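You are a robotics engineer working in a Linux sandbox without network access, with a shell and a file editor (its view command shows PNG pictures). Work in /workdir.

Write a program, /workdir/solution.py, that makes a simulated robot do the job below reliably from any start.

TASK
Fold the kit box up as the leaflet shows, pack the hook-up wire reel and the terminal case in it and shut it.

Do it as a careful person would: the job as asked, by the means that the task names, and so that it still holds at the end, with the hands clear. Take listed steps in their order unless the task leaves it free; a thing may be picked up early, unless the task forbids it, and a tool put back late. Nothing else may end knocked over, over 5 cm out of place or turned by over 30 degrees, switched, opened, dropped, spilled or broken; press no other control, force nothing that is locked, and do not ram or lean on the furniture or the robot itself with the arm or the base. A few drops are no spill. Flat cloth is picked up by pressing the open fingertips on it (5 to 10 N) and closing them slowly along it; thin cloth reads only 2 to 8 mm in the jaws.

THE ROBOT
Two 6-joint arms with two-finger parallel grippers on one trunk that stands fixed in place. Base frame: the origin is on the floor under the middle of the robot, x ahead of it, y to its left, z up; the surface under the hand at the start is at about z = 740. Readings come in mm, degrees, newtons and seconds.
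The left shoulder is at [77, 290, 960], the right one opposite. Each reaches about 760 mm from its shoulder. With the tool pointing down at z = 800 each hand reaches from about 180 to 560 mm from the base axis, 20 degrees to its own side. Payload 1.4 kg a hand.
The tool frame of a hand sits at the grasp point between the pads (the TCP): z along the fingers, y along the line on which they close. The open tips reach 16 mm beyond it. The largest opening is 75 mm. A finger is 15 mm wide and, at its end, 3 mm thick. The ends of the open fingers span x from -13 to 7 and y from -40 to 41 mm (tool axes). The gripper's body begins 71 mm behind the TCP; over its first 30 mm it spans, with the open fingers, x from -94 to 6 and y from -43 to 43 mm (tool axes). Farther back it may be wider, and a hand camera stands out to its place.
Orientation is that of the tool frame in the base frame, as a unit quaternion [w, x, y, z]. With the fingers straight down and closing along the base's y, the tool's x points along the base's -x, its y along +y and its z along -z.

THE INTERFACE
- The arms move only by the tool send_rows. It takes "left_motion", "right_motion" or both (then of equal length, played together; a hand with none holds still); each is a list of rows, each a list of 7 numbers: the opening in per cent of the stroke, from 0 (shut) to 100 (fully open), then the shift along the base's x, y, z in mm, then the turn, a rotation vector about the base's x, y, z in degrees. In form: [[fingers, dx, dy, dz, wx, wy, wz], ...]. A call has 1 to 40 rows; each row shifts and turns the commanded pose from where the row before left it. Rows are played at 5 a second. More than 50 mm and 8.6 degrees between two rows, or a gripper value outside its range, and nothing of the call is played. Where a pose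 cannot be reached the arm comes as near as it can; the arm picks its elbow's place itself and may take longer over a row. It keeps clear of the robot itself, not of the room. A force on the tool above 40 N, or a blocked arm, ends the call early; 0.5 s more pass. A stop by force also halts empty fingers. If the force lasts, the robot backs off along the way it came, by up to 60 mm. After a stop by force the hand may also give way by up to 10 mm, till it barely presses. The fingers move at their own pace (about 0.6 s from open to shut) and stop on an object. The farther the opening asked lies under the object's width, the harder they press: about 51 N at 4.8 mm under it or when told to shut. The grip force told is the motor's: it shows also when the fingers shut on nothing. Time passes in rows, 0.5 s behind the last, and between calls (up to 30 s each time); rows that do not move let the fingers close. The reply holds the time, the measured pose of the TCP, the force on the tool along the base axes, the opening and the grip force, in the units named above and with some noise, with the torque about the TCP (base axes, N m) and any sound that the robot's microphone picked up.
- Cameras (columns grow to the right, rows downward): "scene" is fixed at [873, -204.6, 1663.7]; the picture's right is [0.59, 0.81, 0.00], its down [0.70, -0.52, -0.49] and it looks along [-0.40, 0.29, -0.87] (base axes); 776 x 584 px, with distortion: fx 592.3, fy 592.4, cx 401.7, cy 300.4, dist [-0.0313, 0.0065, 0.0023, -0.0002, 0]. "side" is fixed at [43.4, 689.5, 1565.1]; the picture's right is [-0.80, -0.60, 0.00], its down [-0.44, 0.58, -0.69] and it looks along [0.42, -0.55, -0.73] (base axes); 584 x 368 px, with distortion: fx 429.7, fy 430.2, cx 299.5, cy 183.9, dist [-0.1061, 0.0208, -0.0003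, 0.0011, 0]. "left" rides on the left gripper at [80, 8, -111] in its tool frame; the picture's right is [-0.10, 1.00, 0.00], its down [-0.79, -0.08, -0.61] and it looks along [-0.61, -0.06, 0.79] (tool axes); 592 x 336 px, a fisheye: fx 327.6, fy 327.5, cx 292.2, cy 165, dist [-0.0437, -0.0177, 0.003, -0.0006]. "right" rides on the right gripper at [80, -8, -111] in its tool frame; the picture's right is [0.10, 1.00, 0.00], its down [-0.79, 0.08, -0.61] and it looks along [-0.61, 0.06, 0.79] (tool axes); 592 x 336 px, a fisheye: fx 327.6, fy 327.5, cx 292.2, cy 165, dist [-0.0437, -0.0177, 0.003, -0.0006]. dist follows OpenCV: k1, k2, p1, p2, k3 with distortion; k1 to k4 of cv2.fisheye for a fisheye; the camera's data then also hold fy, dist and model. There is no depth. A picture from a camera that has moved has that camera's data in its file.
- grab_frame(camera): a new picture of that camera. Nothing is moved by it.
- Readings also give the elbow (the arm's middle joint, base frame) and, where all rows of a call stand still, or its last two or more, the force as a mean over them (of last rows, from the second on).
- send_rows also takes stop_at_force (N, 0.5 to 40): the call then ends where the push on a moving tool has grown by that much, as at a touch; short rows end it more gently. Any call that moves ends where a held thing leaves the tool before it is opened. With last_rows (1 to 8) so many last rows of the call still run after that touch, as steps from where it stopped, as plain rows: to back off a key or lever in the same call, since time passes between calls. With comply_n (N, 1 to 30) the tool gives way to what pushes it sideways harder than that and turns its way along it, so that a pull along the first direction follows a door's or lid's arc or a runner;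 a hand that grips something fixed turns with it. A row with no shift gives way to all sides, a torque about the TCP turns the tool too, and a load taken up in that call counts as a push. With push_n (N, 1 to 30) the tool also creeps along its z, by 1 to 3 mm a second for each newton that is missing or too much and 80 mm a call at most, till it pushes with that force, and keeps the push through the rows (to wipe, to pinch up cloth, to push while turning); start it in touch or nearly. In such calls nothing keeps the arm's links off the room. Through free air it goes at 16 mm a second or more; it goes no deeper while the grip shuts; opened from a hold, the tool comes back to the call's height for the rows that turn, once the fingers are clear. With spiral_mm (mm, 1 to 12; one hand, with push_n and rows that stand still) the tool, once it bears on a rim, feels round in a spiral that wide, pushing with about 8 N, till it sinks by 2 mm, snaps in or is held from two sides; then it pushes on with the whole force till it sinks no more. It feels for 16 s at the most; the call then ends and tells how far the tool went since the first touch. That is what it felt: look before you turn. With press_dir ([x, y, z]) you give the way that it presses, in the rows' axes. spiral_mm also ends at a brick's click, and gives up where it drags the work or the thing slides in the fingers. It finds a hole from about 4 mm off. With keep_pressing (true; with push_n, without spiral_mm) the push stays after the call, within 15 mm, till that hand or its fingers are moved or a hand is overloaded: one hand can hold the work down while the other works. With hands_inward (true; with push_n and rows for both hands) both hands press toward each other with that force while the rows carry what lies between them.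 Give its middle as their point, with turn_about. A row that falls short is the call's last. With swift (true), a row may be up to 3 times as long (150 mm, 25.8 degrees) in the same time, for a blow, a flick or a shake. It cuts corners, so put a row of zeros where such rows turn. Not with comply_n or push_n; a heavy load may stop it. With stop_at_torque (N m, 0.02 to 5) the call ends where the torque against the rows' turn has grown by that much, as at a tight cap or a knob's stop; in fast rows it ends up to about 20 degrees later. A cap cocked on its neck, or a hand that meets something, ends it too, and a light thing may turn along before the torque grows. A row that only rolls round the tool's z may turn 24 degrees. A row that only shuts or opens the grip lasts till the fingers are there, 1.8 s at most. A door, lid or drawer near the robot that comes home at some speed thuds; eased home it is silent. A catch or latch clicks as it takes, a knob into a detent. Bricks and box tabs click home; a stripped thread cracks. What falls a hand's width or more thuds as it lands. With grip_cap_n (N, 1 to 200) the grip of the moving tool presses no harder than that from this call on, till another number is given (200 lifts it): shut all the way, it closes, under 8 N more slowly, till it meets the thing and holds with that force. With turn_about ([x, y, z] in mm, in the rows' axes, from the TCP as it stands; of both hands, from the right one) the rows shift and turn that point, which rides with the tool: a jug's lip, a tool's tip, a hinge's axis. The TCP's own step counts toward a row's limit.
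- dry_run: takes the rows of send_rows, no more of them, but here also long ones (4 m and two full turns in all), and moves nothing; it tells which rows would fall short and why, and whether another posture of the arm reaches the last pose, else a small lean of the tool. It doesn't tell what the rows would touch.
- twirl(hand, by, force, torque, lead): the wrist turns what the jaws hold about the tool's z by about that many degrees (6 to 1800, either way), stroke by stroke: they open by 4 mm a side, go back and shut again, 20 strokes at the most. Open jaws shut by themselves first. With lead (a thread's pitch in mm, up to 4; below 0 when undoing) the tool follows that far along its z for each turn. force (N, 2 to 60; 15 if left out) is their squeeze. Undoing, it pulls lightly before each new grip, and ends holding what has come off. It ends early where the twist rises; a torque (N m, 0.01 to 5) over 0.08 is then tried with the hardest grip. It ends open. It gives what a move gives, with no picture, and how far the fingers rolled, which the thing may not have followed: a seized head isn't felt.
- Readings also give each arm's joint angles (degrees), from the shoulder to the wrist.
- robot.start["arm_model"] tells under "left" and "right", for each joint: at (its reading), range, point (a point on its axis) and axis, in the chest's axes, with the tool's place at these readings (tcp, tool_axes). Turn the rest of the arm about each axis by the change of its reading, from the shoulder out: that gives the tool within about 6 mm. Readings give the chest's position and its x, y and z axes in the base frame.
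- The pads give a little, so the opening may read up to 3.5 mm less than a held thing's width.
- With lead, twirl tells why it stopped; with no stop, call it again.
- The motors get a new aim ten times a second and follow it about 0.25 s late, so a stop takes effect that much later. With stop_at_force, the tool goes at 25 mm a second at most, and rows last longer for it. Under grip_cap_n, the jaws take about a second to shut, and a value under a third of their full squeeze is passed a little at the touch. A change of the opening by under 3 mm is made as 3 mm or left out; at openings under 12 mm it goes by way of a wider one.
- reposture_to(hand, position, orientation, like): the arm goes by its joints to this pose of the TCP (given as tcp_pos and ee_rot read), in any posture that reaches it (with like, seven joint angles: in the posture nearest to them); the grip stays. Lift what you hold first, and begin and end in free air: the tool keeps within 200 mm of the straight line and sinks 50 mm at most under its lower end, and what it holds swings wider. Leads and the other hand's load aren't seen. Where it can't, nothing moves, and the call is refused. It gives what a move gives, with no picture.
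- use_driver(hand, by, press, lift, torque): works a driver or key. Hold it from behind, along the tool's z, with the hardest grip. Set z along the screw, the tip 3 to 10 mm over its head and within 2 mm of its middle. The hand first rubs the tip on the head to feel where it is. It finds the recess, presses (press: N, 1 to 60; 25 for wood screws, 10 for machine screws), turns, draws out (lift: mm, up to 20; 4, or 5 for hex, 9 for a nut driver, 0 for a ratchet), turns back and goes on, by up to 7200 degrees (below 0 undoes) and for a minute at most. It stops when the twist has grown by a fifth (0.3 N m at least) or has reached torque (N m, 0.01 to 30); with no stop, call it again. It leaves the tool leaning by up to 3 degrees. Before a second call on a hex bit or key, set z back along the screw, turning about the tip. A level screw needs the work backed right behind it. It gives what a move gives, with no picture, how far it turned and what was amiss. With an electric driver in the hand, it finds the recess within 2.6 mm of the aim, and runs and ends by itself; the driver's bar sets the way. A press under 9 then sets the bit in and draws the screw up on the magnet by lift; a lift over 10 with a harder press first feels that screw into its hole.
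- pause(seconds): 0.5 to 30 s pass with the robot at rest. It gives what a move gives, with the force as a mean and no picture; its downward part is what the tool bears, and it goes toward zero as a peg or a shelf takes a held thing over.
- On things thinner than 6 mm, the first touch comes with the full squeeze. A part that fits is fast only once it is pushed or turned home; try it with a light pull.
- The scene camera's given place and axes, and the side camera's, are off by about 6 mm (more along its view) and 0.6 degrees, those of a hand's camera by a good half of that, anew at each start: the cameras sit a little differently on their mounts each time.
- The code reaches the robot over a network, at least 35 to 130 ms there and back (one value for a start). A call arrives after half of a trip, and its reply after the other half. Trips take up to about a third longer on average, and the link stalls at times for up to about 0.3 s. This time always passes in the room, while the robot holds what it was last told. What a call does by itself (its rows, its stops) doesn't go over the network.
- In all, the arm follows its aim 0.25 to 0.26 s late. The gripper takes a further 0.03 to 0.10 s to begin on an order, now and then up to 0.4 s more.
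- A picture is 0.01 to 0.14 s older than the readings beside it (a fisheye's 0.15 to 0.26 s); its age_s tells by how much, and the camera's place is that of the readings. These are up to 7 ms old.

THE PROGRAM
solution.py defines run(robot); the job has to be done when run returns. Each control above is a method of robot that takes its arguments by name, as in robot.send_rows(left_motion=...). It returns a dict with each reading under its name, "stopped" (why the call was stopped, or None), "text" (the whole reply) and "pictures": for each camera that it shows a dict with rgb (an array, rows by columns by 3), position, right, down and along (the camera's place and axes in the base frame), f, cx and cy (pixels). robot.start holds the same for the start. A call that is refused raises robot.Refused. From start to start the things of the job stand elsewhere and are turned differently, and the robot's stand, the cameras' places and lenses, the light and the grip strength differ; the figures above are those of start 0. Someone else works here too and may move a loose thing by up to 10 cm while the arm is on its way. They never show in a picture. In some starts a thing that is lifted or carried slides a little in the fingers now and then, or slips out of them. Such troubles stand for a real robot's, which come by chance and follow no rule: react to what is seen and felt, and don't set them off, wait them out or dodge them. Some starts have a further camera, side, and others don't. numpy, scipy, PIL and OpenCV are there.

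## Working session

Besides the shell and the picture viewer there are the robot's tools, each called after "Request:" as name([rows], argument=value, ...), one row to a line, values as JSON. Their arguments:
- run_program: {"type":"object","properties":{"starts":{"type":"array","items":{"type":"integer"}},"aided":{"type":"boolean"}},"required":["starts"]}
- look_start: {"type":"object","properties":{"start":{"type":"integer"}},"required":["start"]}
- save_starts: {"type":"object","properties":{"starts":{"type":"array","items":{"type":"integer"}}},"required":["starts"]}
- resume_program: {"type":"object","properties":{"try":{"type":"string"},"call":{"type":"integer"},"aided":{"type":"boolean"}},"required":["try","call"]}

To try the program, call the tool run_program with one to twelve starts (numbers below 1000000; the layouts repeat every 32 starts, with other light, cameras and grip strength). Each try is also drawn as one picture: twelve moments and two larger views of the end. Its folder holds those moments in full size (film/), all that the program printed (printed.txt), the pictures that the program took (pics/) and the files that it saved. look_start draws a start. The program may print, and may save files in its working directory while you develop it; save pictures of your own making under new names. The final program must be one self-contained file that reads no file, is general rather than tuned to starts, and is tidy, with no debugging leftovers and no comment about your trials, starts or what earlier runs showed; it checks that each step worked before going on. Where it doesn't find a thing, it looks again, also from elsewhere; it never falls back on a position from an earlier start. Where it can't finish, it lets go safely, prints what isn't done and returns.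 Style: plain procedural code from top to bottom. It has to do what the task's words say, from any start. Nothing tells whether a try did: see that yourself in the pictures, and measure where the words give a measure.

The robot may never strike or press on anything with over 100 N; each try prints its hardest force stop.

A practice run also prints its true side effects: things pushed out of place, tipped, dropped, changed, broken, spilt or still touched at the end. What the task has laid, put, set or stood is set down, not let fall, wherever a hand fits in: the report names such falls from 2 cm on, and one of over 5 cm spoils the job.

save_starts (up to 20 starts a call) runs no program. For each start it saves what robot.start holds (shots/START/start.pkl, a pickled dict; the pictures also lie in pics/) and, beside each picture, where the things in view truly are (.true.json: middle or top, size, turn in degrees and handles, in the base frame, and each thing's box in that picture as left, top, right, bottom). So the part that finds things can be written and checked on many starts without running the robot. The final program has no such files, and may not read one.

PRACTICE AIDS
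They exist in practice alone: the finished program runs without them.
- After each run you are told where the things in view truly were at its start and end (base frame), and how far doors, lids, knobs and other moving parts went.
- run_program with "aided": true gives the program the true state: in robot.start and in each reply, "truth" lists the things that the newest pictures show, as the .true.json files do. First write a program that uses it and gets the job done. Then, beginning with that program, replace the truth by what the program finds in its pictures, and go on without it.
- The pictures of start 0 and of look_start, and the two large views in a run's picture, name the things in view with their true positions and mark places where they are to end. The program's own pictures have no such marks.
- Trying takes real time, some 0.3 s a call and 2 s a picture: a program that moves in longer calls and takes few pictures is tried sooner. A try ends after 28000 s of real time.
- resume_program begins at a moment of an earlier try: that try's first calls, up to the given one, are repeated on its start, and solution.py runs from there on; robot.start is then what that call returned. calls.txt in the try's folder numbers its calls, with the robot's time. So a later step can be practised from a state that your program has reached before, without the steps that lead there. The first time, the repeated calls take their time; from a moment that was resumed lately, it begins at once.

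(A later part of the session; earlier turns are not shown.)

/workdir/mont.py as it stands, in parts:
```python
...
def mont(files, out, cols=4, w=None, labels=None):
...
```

```bash
cd /workdir && cat exp.py && ls runs | tail -5 && cat last.sh
```

```text
import task
from task import *
from dev import show, truth, say, keep, D, use_truth
def off(h):
    q=read_joints(h); qc=inverse(h,*S.arm[h].sent,q)[0]; p,R=read_pose(h)
    say('      dq',qc-q,'dp',np.linalg.norm(S.arm[h].sent[0]-S.arm[h].sent[1]@TIP-p+R@TIP).round(),'dR',np.linalg.norm(turn_of(S.arm[h].sent[1]@R.T)).round(1))
def st(h,tag,*w,cam='scene',**k):
    task.move({h:list(w)},rest=1,**k); task.probe(tag)

def tip_tray(h, end, angle, back):
    out = 90 - fold(part(h, "side"))
    R = ry(-back) @ lean(out=out)
    grip, crease = vec(42 * end, 81.5 + 14 * sin(out), 14), vec(66.6 * end, 81.5, 1.5)
    def tipped(a, width=0, force=0, torque=0, height=0):
        Q = ry(a * end)
        lever, F = Q @ (grip - crease), vec(0, 0, -force)
        return way(crease + lever + [0, height * sin(out), height], Q @ R, width, F, torque=np.cross(-lever / 1000, F) + [0, end * torque, 0], side=h)
    task.move({h: [tipped(0, 26, height=110), tipped(0, 26, height=50)]}, spin=8, rest=1)
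    task.move({h: [tipped(0, 26)]}, speed=10)
    task.move({h: [tipped(0)]}, rest=4)
    task.probe('pinched')
    st(h,'10',tipped(0,0,10), tipped(10,0,10,.3),spin=4)
    for a in range(25,angle+1,20):
        st(h,str(a),tipped(a-7,0,10,.3), tipped(a,0,10,.3),spin=4)
    st(h,'back',*[tipped(a,0,3) for a in np.linspace(angle,0,7)],spin=5)
    st(h,'open',tipped(0),tipped(0,26),tipped(0,26),tipped(0,26,height=10),tipped(0,26,height=110))
def tip_front():
    task.move({LEFT:[park(LEFT)]})
    tip_tray(RIGHT,-1,45,-12)

def shift_tray(h, to):
    out = 90 - fold(part(h, "side"))
    R = lean(out=out, back=10)
    def at(width, height=0):
        return way(vec(0, 81.5 + (20 + height) * sin(out), 20 + height), R, width, side=h)
    task.move({h: [at(26, 100), at(26, 50)]}, spin=8)
    task.move({h: [at(26)]}, speed=10)
    task.move({h: [at(0)]}, rest=4)
    w=[at(0,3)]; S.x[BOX]=to
    task.move({h: w+[at(0,3),at(0)]}, speed=6,rest=1)
    task.move({h: [at(26),at(26),at(26,10),at(26,100)]},rest=1)
    doubt_box(2,1); task.look(h)
def shift(): shift_tray(RIGHT,vec(452,0,0))

def on_inner(wall, top, inner, r):
    a = np.cumsum([wall, top, inner])
    normal = vec(sin(a[2]), 0, cos(a[2]))
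    return vec(-66.6 - cos(a) @ [48, 6.9, r], 22, 1.5 + sin(a) @ [48, 6.9, r]) - 1.5 * normal, normal

def roll():
    h = LEFT
    start = fold("front wall")
    def tip(wall, top, inner, force, width=52, gap=0):
        slope = wall + top + inner
        tilt = np.interp(slope, [20, 60, 170, 240], [14, 22, 18, 3])
        point, normal = on_inner(wall, top, inner, 30)
        if slope < 85:
            point = on_inner(wall, top, inner, 44.5)[0] + 14.5 * vec(sin(tilt - 17), 0, -cos(tilt - 17))
        radial = vec(-normal[2], 0, normal[0])
        back = np.interp(slope, [160, 200], [3, 0])
        return way(point - [back + gap, 0, -2 * (slope > 130)], ry(-tilt) @ ACROSS, width,
                   force * (normal - radial * np.interp(slope, [20, 65], [1.1, 0])), finger=1, side=h)
    p, *rest = tip(start, 0, 0, 0, 14, gap=8)
    task.move({h: [way(vec(-120, 60, 120), ACROSS, 14, side=h)]}, spin=8)
    press_base(-h, force=20)
    task.move({h: [(p + [0, 0, 60], *rest), (p, *rest)]}, speed=15)
    for stage in ([(start, 0, 0, 0, 14), (start+10, 4, 4, 1.3, 14), (45, 8, 8, 2.3, 14), (60, 8, 8, 2.3, 14), (75, 8, 8, 2.4, 14), (88, 8, 8, 2.7, 26)], [(90, 15, 10, 4.2, 38), (90, 35, 12, 4.2)], [(90, 55, 12, 4.2), (90, 75, 12, 4.2)],
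                  [(90, 92, 14, 4.5)], [(90, 93, 30, 4.5, 48)], [(90, 93, 50, 4.5, 40)]):
        task.move({h: [tip(*a) for a in stage]}, speed=5, rest=1)
        task.probe(str(stage[-1]))
    lift_off(-h)
    task.move({-h: [park(-h)]})
def lock():
    h = LEFT
    def jaws(width, z=14, mid=None, down=0):
        return way(vec(-68.5 + width / 2 if mid is None else mid, 10, z), lean(roll=90), width, (0, 0, -down), side=h)
    task.move({h: [jaws(38, 24, down=2), jaws(36, 14, down=2)]}, speed=4, spin=4, rest=1); task.probe("deep")
    task.move({h: [jaws(24, down=2), jaws(16, down=2), jaws(0, mid=-63)]}, speed=2, rest=4)
    task.probe("squeezed")
    task.move({h: [jaws(0, mid=-63)]}, rest=4, grip_cap_n=18)
    task.probe("capped")
    for d in (10,20,30):
        task.move({h: [jaws(0, mid=-63, down=d)]}, rest=3)
        task.probe(f"down{d}")
    task.move({h: [jaws(0, 10, mid=-63)]}, rest=2, grip_cap_n=200)
    task.move({h: [jaws(30, 10, mid=-63)]}, rest=2)
    task.move({h: [jaws(30, 110, mid=-63)]}, rest=1)
    task.probe("free")

def click():
    h = LEFT
    def tip(z, down=0):
        return way(vec(-61, 0, z), DOWN, 0, (0, 0, -down), side=h)
    task.move({h: [tip(110), tip(65)]}, spin=8)
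    task.move({h: [tip(53)]}, speed=4)
    for d in (10,18,26,33):
        task.move({h: [tip(52, d)]}, rest=2); show('',h); truth('left')
    task.move({h: [tip(52), tip(110)]}, rest=1); truth('left')


def on_lid(h, name, spot, R, wall, lid, tab, width, force=(0, 0, 0), bend=0, tilt=0, off=0, finger=0):
    """A waypoint that rides on a wing or the flap; spot and R are given for the flat blank's left half."""
    k, angles = PARTS.index(name), np.zeros(len(PARTS))
    angles[[PARTS.index("back wall"), PARTS.index("lid"), k]] = wall, lid, tab
    Rs, ts = panel_frames(angles)
    R = Rs[k] @ ry(90) @ R
    return way(ts[k] + Rs[k] @ spot - off * R[:, 2], R, width, force, finger, bend * Rs[k] @ CREASE_AXIS[k] - [0, tilt, 0], side=h)

def on_wing(h, wall, lid, wing, width, **load):
    return on_lid(h, "left lid wing", vec(190, 99, 0), lean(out=52, roll=90), wall, lid, wing, width, **load)

def at_side(h, width, height=0, down=0):
    return way(vec(-28, 81.5, 24 + height), lean(back=20), width, (0, 0, -down), side=h)

def raise_back():
    h = RIGHT
    for k in NAME: resync(k)
    task.move({h: [park(h)], -h: [at_side(-h, 26, 100)]}, spin=8)
    task.move({-h: [at_side(-h, 26, 45)]}, rest=1); task.look(-h)
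    task.move({-h: [at_side(-h, 26)]}, speed=10)
    task.move({-h: [at_side(-h, 0)]}, rest=4)
    lifted = at_side(-h, 0, 15)
    S.x[BOX] = 410, 0, 0
    task.move({-h: [lifted, at_side(-h, 0, 48)]}, speed=10, rest=1)
    task.probe('lifted')
    def hook(wall, push, width=45, off=0, height=0):
        slope = wall + 3 * push
        R = rz(np.interp(slope, [0, 45, 90], [30, 20, 0])) @ lean(out=np.interp(slope, [0, 45, 90], [120, 85, 52]), roll=90)
        p, *rest = on_lid(h, "left lid wing", vec(200, 117, -1.5), R, wall, 3 * push, 2 * push, width, push * vec(-sin(slope), 0, cos(slope)), off=off - 18, finger=1)
        return (p + [0, 0, height], *rest)
    task.move({h: [hook(0, 0, off=40, height=110), hook(0, 0, off=35, height=48)]}, spin=8)
    task.move({h: [hook(0, 0, height=36)]}, speed=10, rest=1)
    task.probe('under')
    task.move({h: [hook(5, 1.5, height=26), hook(14, 2.6)], -h: [at_side(-h, 0, 26), at_side(-h, 0)]}, speed=6)
    task.move({-h: [at_side(-h, 0, down=10)]}, rest=1)
    task.probe('down')
    for w in (45, 70, 90):
        task.move({h: [hook(w - 14, 2), hook(w - 7, 2), hook(w, 2)]}, speed=12, rest=1)
        task.probe(str(w))
    task.move({h: [on_wing(h, 90, 2, 0, 10, finger=1, force=(-2, 0, 0)), on_wing(h, 90, 2, 0, 0, force=(-1, 0, -2))]}, rest=4)
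    task.probe('pinched')
    task.move({-h: [at_side(-h, 0), at_side(-h, 26), at_side(-h, 26), at_side(-h, 26, 10), way(vec(-50, 130, 150), lean(out=15, back=15), 50)]}, rest=1)
    expect("back wall", 88, 3); expect("lid", 2, 3); doubt_box(3, 2)
    task.look(-h, WIDE); task.probe('held')

WALL, LID = 56, 42

def clamp(h, wall, lid, wing, push=0, spare=0, off=0, width=None):
    """The near fingertip on a wing's outer face and the far finger behind the lid."""
    tip = vec(114.5 + 72, 77 + 29 * cos(wing) + 4 * sin(wing), 29 * sin(wing) - 1.5 * cos(wing))
    width = max(0, tip[2] + 1.5 + spare) if width is None else width
    return on_lid(h, "lid", tip, lean(out=55, roll=90), wall, lid, lid, width, (0, -push, 0), off=off, finger=-1)

def fold_wing(h, held):
    task.move({h: [on_wing(h, WALL, LID, a, 0, force=(0, 0, -1.5), bend=0.16) for a in np.linspace(0, 105, 8)[1:]]}, spin=5, rest=1)
    task.probe('twisted')
    task.move({h: [on_wing(h, WALL, LID, a, 0) for a in (88, 70, 52)]}, spin=6)
    task.move({h: [on_wing(h, WALL, LID, 52, 24, off=d) for d in (0, 0, 35)]}, speed=15)
    task.move({h: [clamp(h, WALL, LID, 52, spare=10, off=40), clamp(h, WALL, LID, 52, spare=10, off=14)]}, spin=8, rest=1)
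    task.probe('regrip')
    for stage in ([(52, 0.5, 8), (70, 2, 6), (90, 3.5, 5)], [(110, 3.5, 3), (125, 2.5, 0)], [(140, 1.5, 0), (155, 0.5, 0)]):
        task.move({h: [clamp(h, WALL, LID, *s) for s in stage], -h: [held(force=(0, -s[1], -1.5)) for s in stage]}, speed=5, rest=1)
        task.probe(str(stage[-1]))
    task.move({h: [clamp(h, WALL, LID, 170, width=8), clamp(h, WALL, LID, 176, width=0)], -h: [held()] * 2}, rest=4)
    task.probe('squeezed')

def fold_wings():
    h = LEFT
    task.move({h: [way(vec(40, 190, 190), lean(out=52, roll=90), 50), on_wing(h, 88, 2, 0, 50, off=55)]}, spin=8)
    task.move({h: [on_wing(h, 88, 2, 0, 50)]}, speed=12)
    task.move({h: [on_wing(h, 88, 2, 0, 0)]}, rest=4)
    task.probe('both')
    for stages in (((80, 15), (70, 35)), ((64, 55), (58, 76))):
        task.move({h: [on_wing(h, *s, 0, 0, force=(0.3, 0, -3.5), tilt=0.1) for s in stages] for h in NAME}, speed=10, spin=5, rest=1)
        task.probe(str(stages[-1]))
    S.robot.pause(seconds=6)
    task.move({h: [on_wing(h, WALL, a, 0, 0) for a in (60, LID)] for h in NAME}, speed=10, spin=5, rest=1)
    task.probe('rest')
    fold_wing(LEFT, lambda force=(0, 0, -1.5): on_wing(RIGHT, WALL, LID, 0, 0, force=force))
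    fold_wing(RIGHT, lambda force=(0, 0, -1.5): clamp(LEFT, WALL, LID, 176, -force[1], width=0))

def unclamp(h):
    task.move({h: [clamp(h, WALL, LID, a, spare=3) for a in (160, 140, 120, 100)] + [clamp(h, WALL, LID, 95, spare=14, off=d) for d in (10, 60)]}, speed=10, rest=1)

def fold_flap():
    h = LEFT
    unclamp(h); task.probe('unclamped')
    def flap(share, angle, width=0, **load):
        return on_lid(h, "lid flap", vec(250, 32, 0), lean(out=50, roll=90), WALL, LID - 18 * share, angle, width, **load)
    def lid(share):
        return clamp(-h, WALL, LID - 18 * share, 176, width=0)
    task.move({h: [flap(0, 0, 50, off=90), flap(0, 0, 50, off=50)]}, spin=8)
    task.move({h: [flap(0, 0, 50)]}, speed=12)
    task.move({h: [flap(0, 0)]}, rest=4)
    task.probe('flap pinched')
    task.move({h: [flap(t, 90 * t, bend=0.22) for t in np.linspace(0, 1, 7)[1:]], -h: [lid(t) for t in np.linspace(0, 1, 7)[1:]]}, spin=5, rest=1)
    task.probe('90')
    S.robot.pause(seconds=6)
    task.move({h: [flap(0.5, 70), flap(0, 52)], -h: [lid(0.5), lid(0)]}, spin=5)
    task.move({h: [flap(0, 52, 30, off=d) for d in (0, 0, 0, 70)]}, speed=15, rest=1)
    unclamp(-h)
    for p, a in (("back wall", 52), ("lid", 44), ("left lid wing", 100), ("right lid wing", 100), ("lid flap", 52)): expect(p, a, 6)
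    task.probe('free')
    task.move({h: [way(vec(-40, 130, 200), lean(out=10, back=25), 75, side=h)] for h in NAME}, spin=8, rest=1)
    doubt_box(5, 3)
    for h in NAME: task.look(h, WIDE)

def resync(h):
    p, R = S.arm[h].sent
    x, y, z, w = Rotation.from_matrix(R).as_quat()
    S.reply = S.robot.reposture_to(hand=NAME[h], position=(p - R @ TIP).tolist(), orientation=[w, x, y, z], like=S.reply[NAME[h] + "_joint angles"])
def sync():
    for h in NAME:
        resync(h); show('sync', h)
    truth('scene', 'side', 'left', 'right'); use_truth(True)

def tuck_flap():
    h = LEFT
    def press(rise, force=0, height=0):
        R = lean(out=28, back=10)
        return way(vec(66.6 - 25 * cos(rise), 40, 51 + 25 * sin(rise) + corner_drop(R) + 2 + height), R, 0, (-0.35 * force, 0, -force), side=-h)
    def cup(u, z, push=0, down=0):
        R = ry(-6) @ ACROSS
        return way(vec(u, 30, z), R, 72, (push, 0, -down), finger=-1, side=h)
    task.move({-h: [press(27, height=60), press(27, height=12)], h: [cup(-100, 170), cup(-100, 150)]}, spin=8)
    task.move({-h: [press(27), press(27, 9)]}, speed=5, rest=1)
    task.probe('pressed')
    task.move({h: [cup(-100, 115), cup(-96, 84)]}, speed=12, rest=1); task.probe('cup')
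    for stage in ([(-80, 78, 1), (-68, 73, 3.5, 1), (-58, 70, 5, 2)], [(-52, 66, 5.5, 3)], [(-52, 62, 5.5, 4)], [(-53, 58, 5.5, 5)], [(-62, 54, 0, 5)]):
        task.move({h: [cup(*s) for s in stage]}, speed=4, rest=1)
        task.probe(str(stage[-1]))
    task.move({h: [cup(-66, 56), cup(-66, 130)]}, rest=1); task.probe('off')
    lift_off(-h); task.move({-h: [park(-h)]})
    def tip(z, down=0):
        return way(vec(-45, 0, z), DOWN, 0, (0, 0, -down), side=h)
    task.move({h: [tip(130), tip(85)]}, spin=8, rest=1); task.probe('before')
    task.move({h: [tip(52, 3), tip(51, 10)]}, speed=4, rest=2); task.probe('pressed')
    task.move({h: [tip(52), tip(130)]}, rest=2); task.probe('end')
    S.robot.pause(seconds=20); truth('scene', 'side', 'left')
035_start0
036_start0
037_start0
038_start0
039_start0
#!/bin/bash
d=/workdir/runs/$(ls /workdir/runs | tail -1); echo $d; python3 -c "
import sys,re
t=open('$d/out.txt').read().replace('\n      T',' T'); t=re.sub(r'\[ +','[',t); t=re.sub(r' +',' ',t)
print('\n'.join(l[:${1:-250}] for l in t.split('\n')))"
```

```bash
cd /workdir && ./last.sh 330; ls runs/039_start0 runs/039_start0/film runs/039_start0/pics | head -80; cat mont.py; cat fk.py
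```

```text
/workdir/runs/039_start0
 T fw=89.4 iw=88.8 lbe=83.7 ls=89.2 rbe=84.7 rfe=89.6 rs=89.2 wt=90.4 box=(346.0, 2.0, 742.0, 0.0, 0)
== checkpoint fixb call 240 t=374.1 cpu=1
[245] look l 123/227 box [345.9 2.3 0.1] err [-0.1 0.3 0.1] 
[248] lifted l: tip[-30.5 83.4 68.8] lag[-2.5 1.9 -3.2] F[-1.8 1. 0.6] w2.2 T box=(409.0, 2.0, 787.0, -1.0, 1)
[251] under l: tip[-30. 83.4 68.9] lag[-2. 1.9 -3.1] F[-1.8 0.5 -1.1] w2.2 r: tip[208.3 -92.3 47.2] lag[-0.7 -0.1 -0.5] F[-2.7 -0.2 1.3] w44.0 T box=(409.0, 2.0, 787.0, 0.0, 1)
[254] down l: tip[-28.8 81.6 20.9] lag[-0.8 0.1 -3.1] F[-0.4 -1. 11.6] w2.2 r: tip[194.8 -90.1 63.8] lag[3.3 0.3 5.7] F[1.6 0.1 -2.3] w44.0 T bw=11.8 ls=91.3 l=9.3 rlw=3.6 box=(412.0, 2.0, 744.0, 0.0, 2)
[256] 45 l: tip[-28.7 81.8 20.8] lag[-0.7 0.3 -3.2] F[-0.9 0.3 12.6] w2.2 r: tip[142.4 -96.1 110.5] lag[2.2 -3.8 1. ] F[1.8 -1.5 -1.1] w44.0 T bw=38.2 lbe=87.3 l=12.0 rlw=4.9
[258] 70 l: tip[-28.8 81.8 20.8] lag[-0.8 0.3 -3.2] F[-1.3 1.3 12.5] w2.2 r: tip[79.2 -97.8 126.3] lag[-2.5 -0.4 0. ] F[3.4 -1.2 0.1] w44.0 T bw=68.9 lbe=88.7 l=9.8 rbe=88.0
[260] 90 l: tip[-28.8 81.7 20.8] lag[-0.8 0.2 -3.2] F[-0.8 -0.3 12.2] w2.2 r: tip[32.8 -100.4 118.9] lag[-3.4 0.9 -2.1] F[2.8 -0.9 -0.2] w44.0 T bw=90.5 lbe=90.0 rbe=90.0 rlw=6.1 box=(411.0, 2.0, 743.0, -1.0, 1)
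[262] pinched l: tip[-29. 81.8 20.8] lag[-1. 0.3 -3.2] F[0.3 0.2 12.3] w2.2 r: tip[64.2 -102.1 122.8] lag[0.2 -3.1 -2.1] F[-1.2 -0.5 0.6] w2.2 T bw=86.4 l=5.4 lf=-1.2 rbe=89.3 rlw=-0.7 box=(409.0, 1.0, 743.0, -2.0, 1)
[265] look l 90/259 box [408.2 0.2 -3.2] err [2.2 -2.8 -0.2] ls=89~0/91.0 rbe=85~0/89.2 bw=87~2/85.3 l=1~2/5.7 rlw=0~0/-2.0 lf=0~0/-1.2
[265] held l: tip[-54.7 127.6 151. ] lag[0.5 0.6 1. ] F[1.1 -0.6 -0.5] w49.9 r: tip[69.2 -98.4 122.8] lag[-2. -3. -2.] F[-1. 0.3 2. ] w2.2 T bw=85.3 rlw=-2.0 box=(406.0, 3.0, 743.0, -3.0, 1)
== checkpoint raise_back call 266 t=408.0 cpu=1
[269] both l: tip[67.3 99.1 123.6] lag[-0.9 0.1 -1.2] F[0.6 0.6 1.8] w2.2 r: tip[67.2 -98.4 122.1] lag[-4. -3. -2.8] F[-0.4 -0. 2.7] w2.2 T bw=83.9 lbe=89.3 l=6.4 rlw=-3.0 box=(404.0, 5.0, 743.0, -4.0, 1)
[271] (70, 35) l: tip[63.7 99.6 118.4] lag[0.3 0.6 -1. ] F[1.1 0.4 2.1] w2.2 r: tip[63.3 -101.2 115.2] lag[-0.2 -2.2 -4.3] F[1.2 -1. 1.5] w2.2 T bw=66.6 lbe=88.6 l=38.1 rbe=87.8 rlw=-0.5 box=(404.0, 5.0, 742.0, -4.0, 1)
[273] (58, 76) l: tip[39.9 98.9 94.2] lag[0.4 -0.1 -2.3] F[1.8 0.4 3.3] w2.2 r: tip[39.2 -102. 91.4] lag[-0.4 -3. -5. ] F[-0.2 -1.3 2.2] w2.2 T bw=51.8 l=82.2 rbe=86.5 rlw=-1.6 box=(401.0, 6.0, 741.0, -5.0, 0)
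[276] rest l: tip[81.5 99.3 115. ] lag[-1.3 0.3 -0.9] F[-0.5 -0.5 0.7] w2.2 r: tip[82. -99.9 112.9] lag[-0.9 -0.9 -3.1] F[-1.6 1.7 -0.3] w2.2 T bw=49.4 lbe=87.8 l=47.4 rlw=0.1 box=(403.0, 5.0, 744.0, -4.0, 1)
[278] twisted l: tip[62. 72.8 110.6] lag[0.1 1.5 -2.4] F[-2. 3.1 2.4] w2.2 r: tip[84.2 -103.8 110.9] lag[1.4 -4.8 -5. ] F[-0.4 -1.9 0.4] w2.2 T bw=44.9 llw=102.5 l=53.5 rbe=85.8 rlw=3.0 box=(400.0, -6.0, 744.0, -1.0, 2)
[282] regrip l: tip[77.1 110. 120.3] lag[0. 0.5 0.6] F[0. -0.1 0.4] w34.1 r: tip[83.9 -102.4 112.8] lag[1. -3.4 -3.2] F[-1.4 -0.3 0.1] w2.2 T bw=46.9 llw=48.3 l=50.0 box=(400.0, -4.0, 744.0, -1.0, 2)
[284] (90, 3.5, 5) l: tip[74.6 85.5 111.9] lag[2.4 4.5 1. ] F[0.5 5.5 0.1] w34.1 r: tip[79.2 -99.9 111. ] lag[-3.7 -0.9 -5. ] F[-0.8 -5.1 -0.1] w2.2 T bw=46.1 llw=51.8 rlw=8.5 box=(384.0, -10.0, 744.0, 5.0, 2)
[286] (125, 2.5, 0) l: tip[76.9 79.7 106.5] lag[4.9 16.1 -4.4] F[0.9 6.7 -0.3] w25.7 r: tip[80. -105.5 108.7] lag[-2.9 -6.5 -7.3] F[0.4 -5.7 1. ] w2.2 T bw=38.0 lbe=87.0 l=58.0 rlw=7.2 box=(382.0, -14.0, 745.0, 3.0, 2)
[288] (155, 0.5, 0) l: tip[81.8 73. 102.9] lag[4.4 20.6 -8.7] F[-1. 5.5 0.4] w15.2 r: tip[79.9 -110.1 106.6] lag[-3. -11.1 -9.4] F[-0.2 -4. 1.5] w2.2 T bw=35.0 l=61.2 rlw=5.2 box=(384.0, -16.0, 746.0, 0.0, 3)
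[290] squeezed l: tip[81.9 69.2 103.8] lag[2.1 20.8 -8.3] F[-0.6 5. -0.6] w0.0 r: tip[80.5 -111.2 106.7] lag[-2.4 -12.2 -9.3] F[-0.6 -4.7 1.5] w2.2 T llw=53.8 l=60.2 rlw=3.4 box=(388.0, -14.0, 745.0, -2.0, 2)
[292] twisted l: tip[83.4 64.6 105.3] lag[3.5 16.3 -6.8] F[1.3 3.7 0.4] w0.0 r: tip[57.9 -81.3 103.3] lag[-3.9 -10. -9.8] F[-0.9 -3.9 0.4] w2.2 T bw=36.1 llw=52.2 rlw=108.2 box=(391.0, -18.0, 744.0, -1.0, 1)
[296] regrip l: tip[78.9 53.7 108.2] lag[-1. 5.4 -3.8] F[-0.2 0.2 -0.7] w0.0 r: tip[76.9 -109.9 118.3] lag[-0.2 -0.4 -1.4] F[-0.1 0.5 0.2] w34.1 T bw=40.6 llw=51.4 l=45.8 rlw=49.4 box=(379.0, -33.0, 741.0, 2.0, 0)
[298] (90, 3.5, 5) l: tip[73.7 36.7 115.1] lag[-6.2 -11.7 3.1] F[0.1 0.3 -0.1] w0.0 r: tip[69.1 -68.3 115.8] lag[-3.1 12.7 4.8] F[1.8 -0. -0.4] w34.1 T bw=43.6 l=47.5 rlw=48.0 box=(375.0, -43.0, 742.0, 0.0, 0)
[300] (125, 2.5, 0) l: tip[74.1 37.2 114.9] lag[-5.7 -11.1 2.8] F[0.4 0.4 -1.2] w0.0 r: tip[71.8 -55.3 117.1] lag[-0.1 8.3 6.2] F[-1.5 -1.2 1.2] w26.4 T bw=42.9 l=48.3 box=(375.0, -43.0, 741.0, 1.0, 0)
[302] (155, 0.5, 0) l: tip[76. 41.7 113.8] lag[-3.9 -6.7 1.8] F[0.3 -0.3 0.9] w0.0 r: tip[79. -50.3 114.5] lag[1.7 2.2 2.8] F[-1.6 -2.1 0.4] w15.2 T bw=40.0 l=50.8 box=(375.0, -42.0, 741.0, 3.0, 0)
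[304] squeezed l: tip[79.5 46.2 112.6] lag[-0.4 -2.2 0.6] F[0.8 -0.5 0. ] w0.0 r: tip[75.9 -47.7 113.2] lag[-4. 0.7 1.2] F[-0.4 -1.5 1.3] w2.8 T bw=38.3 l=59.1 rbe=85.1 box=(387.0, -31.0, 741.0, -1.0, 0)
== checkpoint fold_wings call 305 t=469.4 cpu=2
[306] unclamped l: tip[70.5 128.7 144. ] lag[-1.4 1.1 -1.6] F[0.6 -0.7 -1.2] w44.3 r: tip[73.4 -45.9 113.2] lag[-6.5 2.4 1.1] F[-1.3 -0.2 0.4] w2.8 T box=(383.0, -27.0, 741.0, -2.0, 0)
[310] flap pinched l: tip[70.1 32.2 174. ] lag[-4.4 0.2 -1.4] F[-1.3 0.6 0.9] w1.9 r: tip[77. -45.9 113.6] lag[-2.9 2.5 1.6] F[1.8 0.6 0.1] w2.8 T box=(389.0, -25.0, 742.0, -4.0, 0)
[312] !! ['stopped in row 18 (left hand): the held thing left the tool; the commanded pose is now the measured one']
[312] 90 l: tip[101.5 29.7 169.7] lag[0. 0. 0.] F[0.9 -0.1 1.7] w0.0 r: tip[107. -50.8 113.3] lag[0. 0. 0.] F[-2.2 -1.4 -0.4] w2.2 T bw=36.4 l=45.8 box=(395.0, -34.0, 743.0, -3.0, 1)
[317] free r: tip[71.6 -128.9 143.7] lag[-0.3 -1.3 -1.9] F[-0.2 1. -1.1] w44.6 T bw=44.4 l=47.5 lf=-0.4 box=(399.0, -31.0, 741.0, -5.0, 0)
[320] look l 30/188 box [406.7 -6.3 -11.2] err [7.7 24.7 -6.2] lbe=84~0/87.4 rbe=89~0/85.7 bw=59~3/? l=45~3/47.5 llw=92~2/51.3 rlw=97~3/48.0 lf=52~6/-0.4
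[321] look r 3/215 box [407.3 -7.1 -11. ] err [8.3 23.9 -6. ] bw=58~1/44.4
== checkpoint fold_flap call 321 t=500.9 cpu=3

runs/039_start0:
calls.txt
cams.pkl
ck_fixb.pkl
ck_fold_flap.pkl
ck_fold_wings.pkl
ck_raise_back.pkl
film
film.png
out.txt
pics
printed.txt
solution.py

runs/039_start0/film:
00_374s.png
01_392s.png
02_398s.png
03_405s.png
04_417s.png
05_434s.png
06_443s.png
07_449s.png
08_464s.png
09_469s.png
10_478s.png
11_501s.png

runs/039_start0/pics:
285_right.json
285_right.png
286_scene.json
286_scene.png
291_left.json
291_left.png
295_scene.json
295_scene.png
298_scene.json
298_scene.png
301_scene.json
301_scene.png
303_scene.json
303_scene.png
305_scene.json
305_scene.png
307_scene.json
307_scene.png
309_scene.json
309_scene.png
311_left.json
311_left.png
312_scene.json
312_scene.png
316_scene.json
316_scene.png
318_scene.json
318_scene.png
320_scene.json
320_scene.png
323_scene.json
323_scene.png
325_scene.json
325_scene.png
329_scene.json
329_scene.png
331_scene.json
331_scene.png
333_scene.json
333_scene.png
335_scene.json
335_scene.png
337_scene.json
337_scene.png
339_scene.json
339_scene.png
343_scene.json
343_scene.png
345_scene.json
345_scene.png
347_scene.json
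import sys, cv2, numpy as np
def mont(files, out, cols=4, w=None, labels=None):
    ims=[cv2.imread(f) if isinstance(f,str) else f for f in files]
    if w is None: w=ims[0].shape[1]
    ims=[cv2.resize(i,(w,int(i.shape[0]*w/i.shape[1])),interpolation=cv2.INTER_AREA if w<i.shape[1] else cv2.INTER_CUBIC) for i in ims]
    h=max(i.shape[0] for i in ims)
    rows=(len(ims)+cols-1)//cols
    M=np.zeros((rows*h,cols*w,3),np.uint8)
    for k,i in enumerate(ims):
        r,c=divmod(k,cols); M[r*h:r*h+i.shape[0],c*w:(c+1)*w]=i
        t=labels[k] if labels else (files[k].split('/')[-1] if isinstance(files[k],str) else str(k))
        cv2.putText(M,str(t),(c*w+4,r*h+16),0,0.5,(0,0,0),3); cv2.putText(M,str(t),(c*w+4,r*h+16),0,0.5,(0,255,255),1)
    cv2.imwrite(out,M)
if __name__=='__main__':
    mont(sys.argv[4:],sys.argv[1],int(sys.argv[2]),int(sys.argv[3]))
"""python3 fk.py state name... : offline check of functions in exp.py"""
import sys,fake,task,exp,os
from core import *
fake.install('all' if os.environ.get('V') else True); fake.preset(fake.STATE.get(sys.argv[1],{}))
exp.truth=exp.show=lambda *a,**k:None; exp.move=task.move; exp.look=task.look; exp.read_joints=task.read_joints
task.move({h:[task.park(h)] for h in NAME})
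exec(os.environ.get('X',''),vars(exp))
for n in sys.argv[2:]: (getattr(exp,n))()
```

```bash
cd /workdir && python3 - <<'E'
import cv2,glob
from mont import mont
fs=sorted(glob.glob('runs/039_start0/film/*.png'))
print(cv2.imread(fs[0]).shape)
mont([fs[i] for i in (4,5,6,11)],'m.png',2,800)
E
```

```text
(400, 640, 3)
```

View /workdir/m.png

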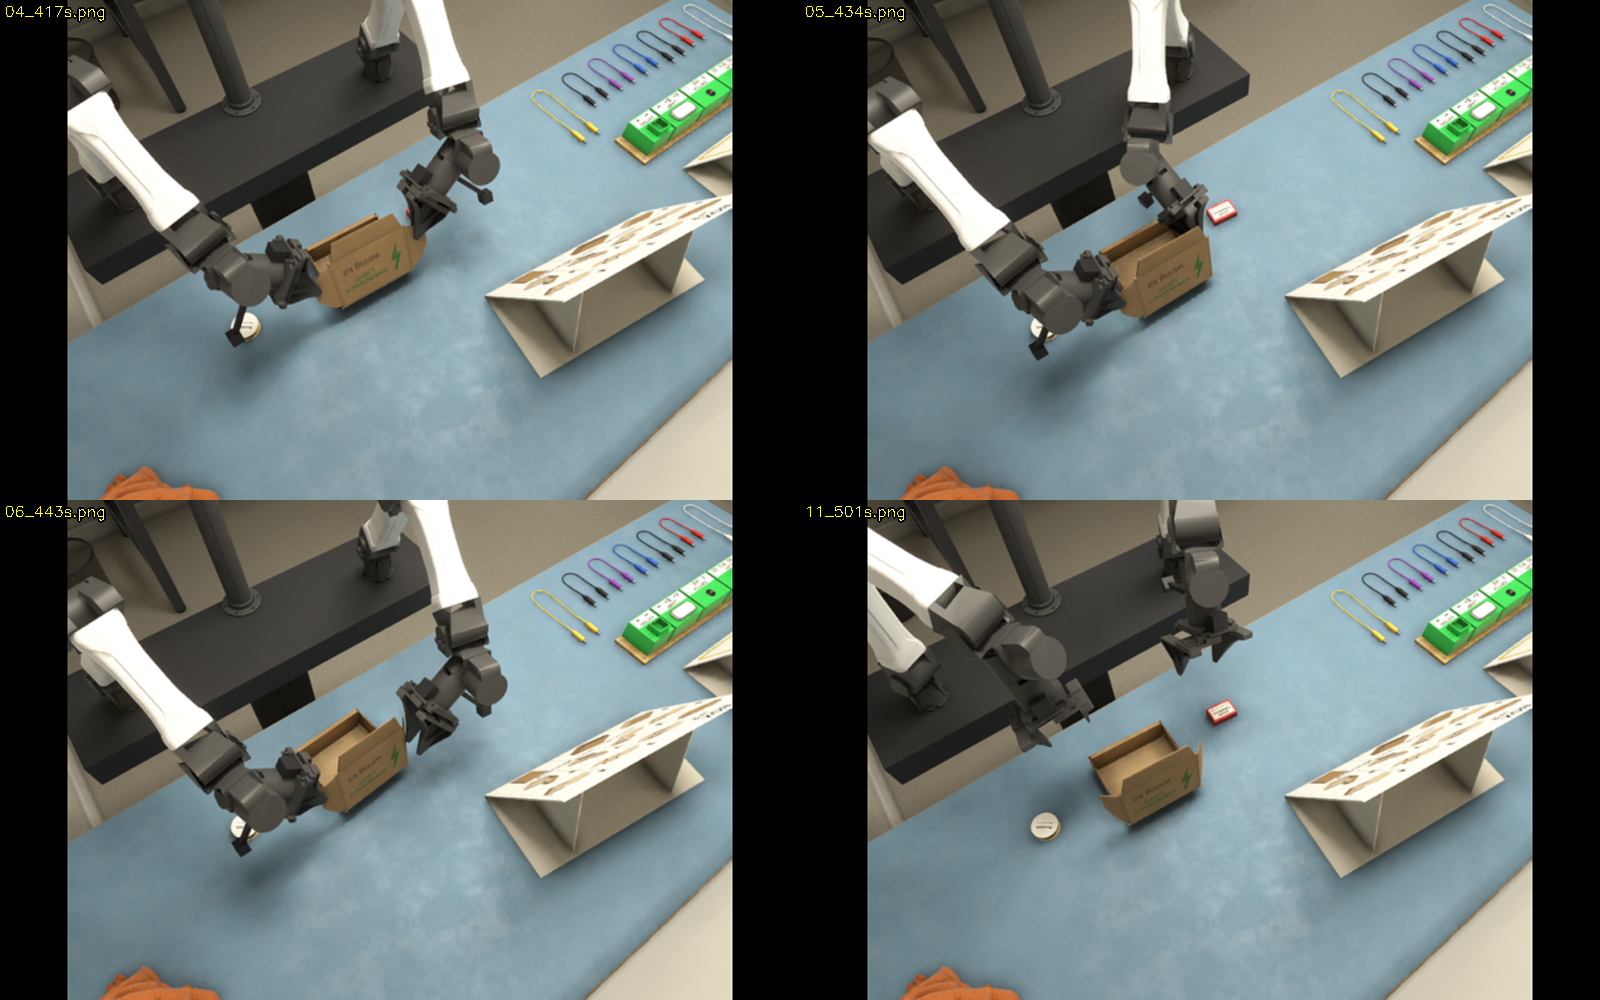

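```bash
cd /workdir && cat fake.py; X="S.x[BOX]=346,3,0" V=1 python3 fk.py raise_back fold_wings 2>&1 | tail -32
```

```text
"""offline check of reach and clearance: python3 fake.py first_step [last_step]"""
import sys,pickle,traceback,os
import core,task,clear
from core import *
np.set_printoptions(precision=0,suppress=True,linewidth=200)
class Fake:
    start=pickle.load(open('/workdir/shots/0/start.pkl','rb'))
    def send_rows(s,**kw): return s.start
    pause=reposture_to=send_rows
LOG=[]; CM={}
def install(verbose=True,offs=None):
    set_up(Fake()); S.x[BOX]=task.BENCH
    if offs is not None: S.x[:30]=offs
    core.read_joints=task.read_joints=lambda h: S.arm[h].q
    task.look=lambda *a,**k: None; task.find_fingertips=lambda c: True
    for h in NAME: CM[h]=S.arm[h].q
    rows0,move0=core.rows_to,core.move
    def rows(h,*a):
        r=rows0(h,*a); CM[h]=inverse(h,*S.arm[h].sent,S.arm[h].q)[0]; LOG.append((h,dict(CM),{k:(S.arm[k].q.copy(),S.arm[k].width) for k in NAME})); return r
    def move(paths,**kw):
        LOG.clear(); fr=sys._getframe(1); r=move0(paths,**kw); g=(999,); lim=(999,); low=(999,); box=(999,); plat=(999,)
        o,B=box_frame(); Rs,ts=panel_frames(S.x[FOLD])
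        for h,cm,tr in LOG[::-2]:
            C={k:clear.cloud(k,cm[k],tr[k][1]) for k in NAME}; g=min(g,clear.gap(C[1],C[-1]))
            c=C[h]; d=np.hypot(np.maximum(c[:,0]-150,0),np.maximum(c[:,2]-850,0))-c[:,3]+20*(c[:,4]>=2); plat=min(plat,(round(d.min()),clear.PART[int(c[d.argmin(),4])]))
            m=np.minimum(cm[h]-S.arm[h].range[:,0],S.arm[h].range[:,1]-cm[h]); lim=min(lim,(round(m.min()),NAME[h][0],int(m.argmin())+1))
            T=clear.cloud(h,tr[h][0],tr[h][1]); T=T[T[:,4]>0]; z=T[:,2]-T[:,3]-TABLE; low=min(low,(round(z.min()),clear.PART[int(T[z.argmin(),4])]))
            X=(T[:,:3]-o)@B
            for k,H in enumerate(HULLS):
                L=(X-ts[k])@Rs[k]; d=np.hypot(np.maximum((L[:,:2]@H[:,:2].T-H[:,2]).max(1),0),L[:,2])-T[:,3]-1.5
                box=min(box,(round(d.min()),clear.PART[int(T[d.argmin(),4])],PARTS[k]))
        if verbose=='all' or g[0]<45 or lim[0]<15 or low[0]<25 or box[0]<10 or plat[0]<50: print(f'{fr.f_code.co_name}:{fr.f_lineno} gap',g,'lim',lim,'low',low,'box',box,'plat',plat)
        return r
    core.rows_to=rows; task.move=move
STATE={'fold_ears':{'side':84},'raise_front':{'side':84,'ear':72},'raise_back':{'side':90,'front ear':90,'back ear':85,'front wall':90,'wall top':90,'inner wall':90}}
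def preset(d):
    for k,a in d.items():
        for p in PARTS:
            if p==k or (p.endswith(k) and k in('side','ear','front ear','back ear','wing')): expect(p,a,1)
if __name__=='__main__':
    install('all' if os.environ.get('V') else True); preset(STATE.get(sys.argv[1],{}))
    task.move({h:[task.park(h)] for h in NAME})
    exec(os.environ.get('X',''),vars(task))
    for n in sys.argv[1:]: getattr(task,n)()
<module>:6 gap (187, 'w5', 'w5') lim (18, 'r', 4) low (277, 'body') box (226, 'body', 'front wall') plat (148, 'finger')
fold_wings:169 gap (407, 'body', 'finger') lim (26, 'l', 4) low (154, 'cam') box (159, 'body', 'left back ear') plat (156, 'finger')
fold_wings:170 gap (365, 'body', 'finger') lim (37, 'l', 5) low (120, 'cam') box (125, 'body', 'left back ear') plat (221, 'finger')
fold_wings:171 gap (365, 'body', 'finger') lim (38, 'l', 5) low (120, 'cam') box (125, 'body', 'left back ear') plat (226, 'body')
fold_wings:174 gap (200, 'finger', 'finger') lim (23, 'r', 4) low (116, 'cam') box (115, 'body', 'right back ear') plat (149, 'finger')
fold_wings:174 gap (204, 'finger', 'finger') lim (16, 'r', 3) low (91, 'cam') box (70, 'body', 'inner wall') plat (103, 'body')
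fold_wings:177 gap (194, 'finger', 'finger') lim (21, 'r', 3) low (95, 'cam') box (78, 'body', 'inner wall') plat (134, 'body')
fold_wing:155 gap (104, 'w5', 'body') lim (26, 'l', 3) low (86, 'cam') box (36, 'cam', 'left side') plat (94, 'cam')
fold_wing:157 gap (128, 'w5', 'body') lim (27, 'l', 3) low (86, 'cam') box (36, 'cam', 'left side') plat (99, 'cam')
fold_wing:158 gap (175, 'finger', 'finger') lim (22, 'l', 3) low (92, 'cam') box (87, 'cam', 'inner wall') plat (118, 'cam')
fold_wing:159 gap (201, 'finger', 'finger') lim (25, 'l', 3) low (108, 'cam') box (112, 'body', 'left back ear') plat (139, 'cam')
fold_wing:162 gap (146, 'finger', 'finger') lim (38, 'r', 5) low (112, 'cam') box (111, 'body', 'right back ear') plat (230, 'body')
fold_wing:162 gap (135, 'finger', 'finger') lim (38, 'r', 5) low (112, 'cam') box (111, 'body', 'right back ear') plat (230, 'body')
fold_wing:162 gap (136, 'finger', 'finger') lim (39, 'r', 5) low (112, 'cam') box (111, 'body', 'right back ear') plat (230, 'body')
fold_wing:164 gap (144, 'finger', 'finger') lim (40, 'r', 5) low (112, 'cam') box (111, 'body', 'right back ear') plat (230, 'body')
fold_wing:155 gap (62, 'body', 'w5') lim (27, 'r', 3) low (86, 'cam') box (36, 'cam', 'right side') plat (94, 'cam')
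fold_wing:157 gap (86, 'body', 'w5') lim (27, 'r', 3) low (86, 'cam') box (36, 'cam', 'right side') plat (99, 'cam')
fold_wing:158 gap (121, 'finger', 'finger') lim (23, 'r', 3) low (92, 'cam') box (87, 'cam', 'inner wall') plat (118, 'cam')
fold_wing:159 gap (148, 'finger', 'finger') lim (25, 'r', 3) low (108, 'cam') box (112, 'body', 'right back ear') plat (139, 'cam')
fold_wing:162 gap (91, 'finger', 'finger') lim (38, 'l', 5) low (100, 'cam') box (95, 'cam', 'left back ear') plat (228, 'body')
fold_wing:162 gap (80, 'finger', 'finger') lim (38, 'l', 5) low (100, 'cam') box (95, 'cam', 'left back ear') plat (229, 'body')
fold_wing:162 gap (82, 'finger', 'finger') lim (39, 'l', 5) low (100, 'cam') box (96, 'cam', 'left back ear') plat (228, 'body')
fold_wing:164 gap (88, 'finger', 'finger') lim (40, 'l', 5) low (100, 'cam') box (96, 'cam', 'left back ear') plat (228, 'body')
```

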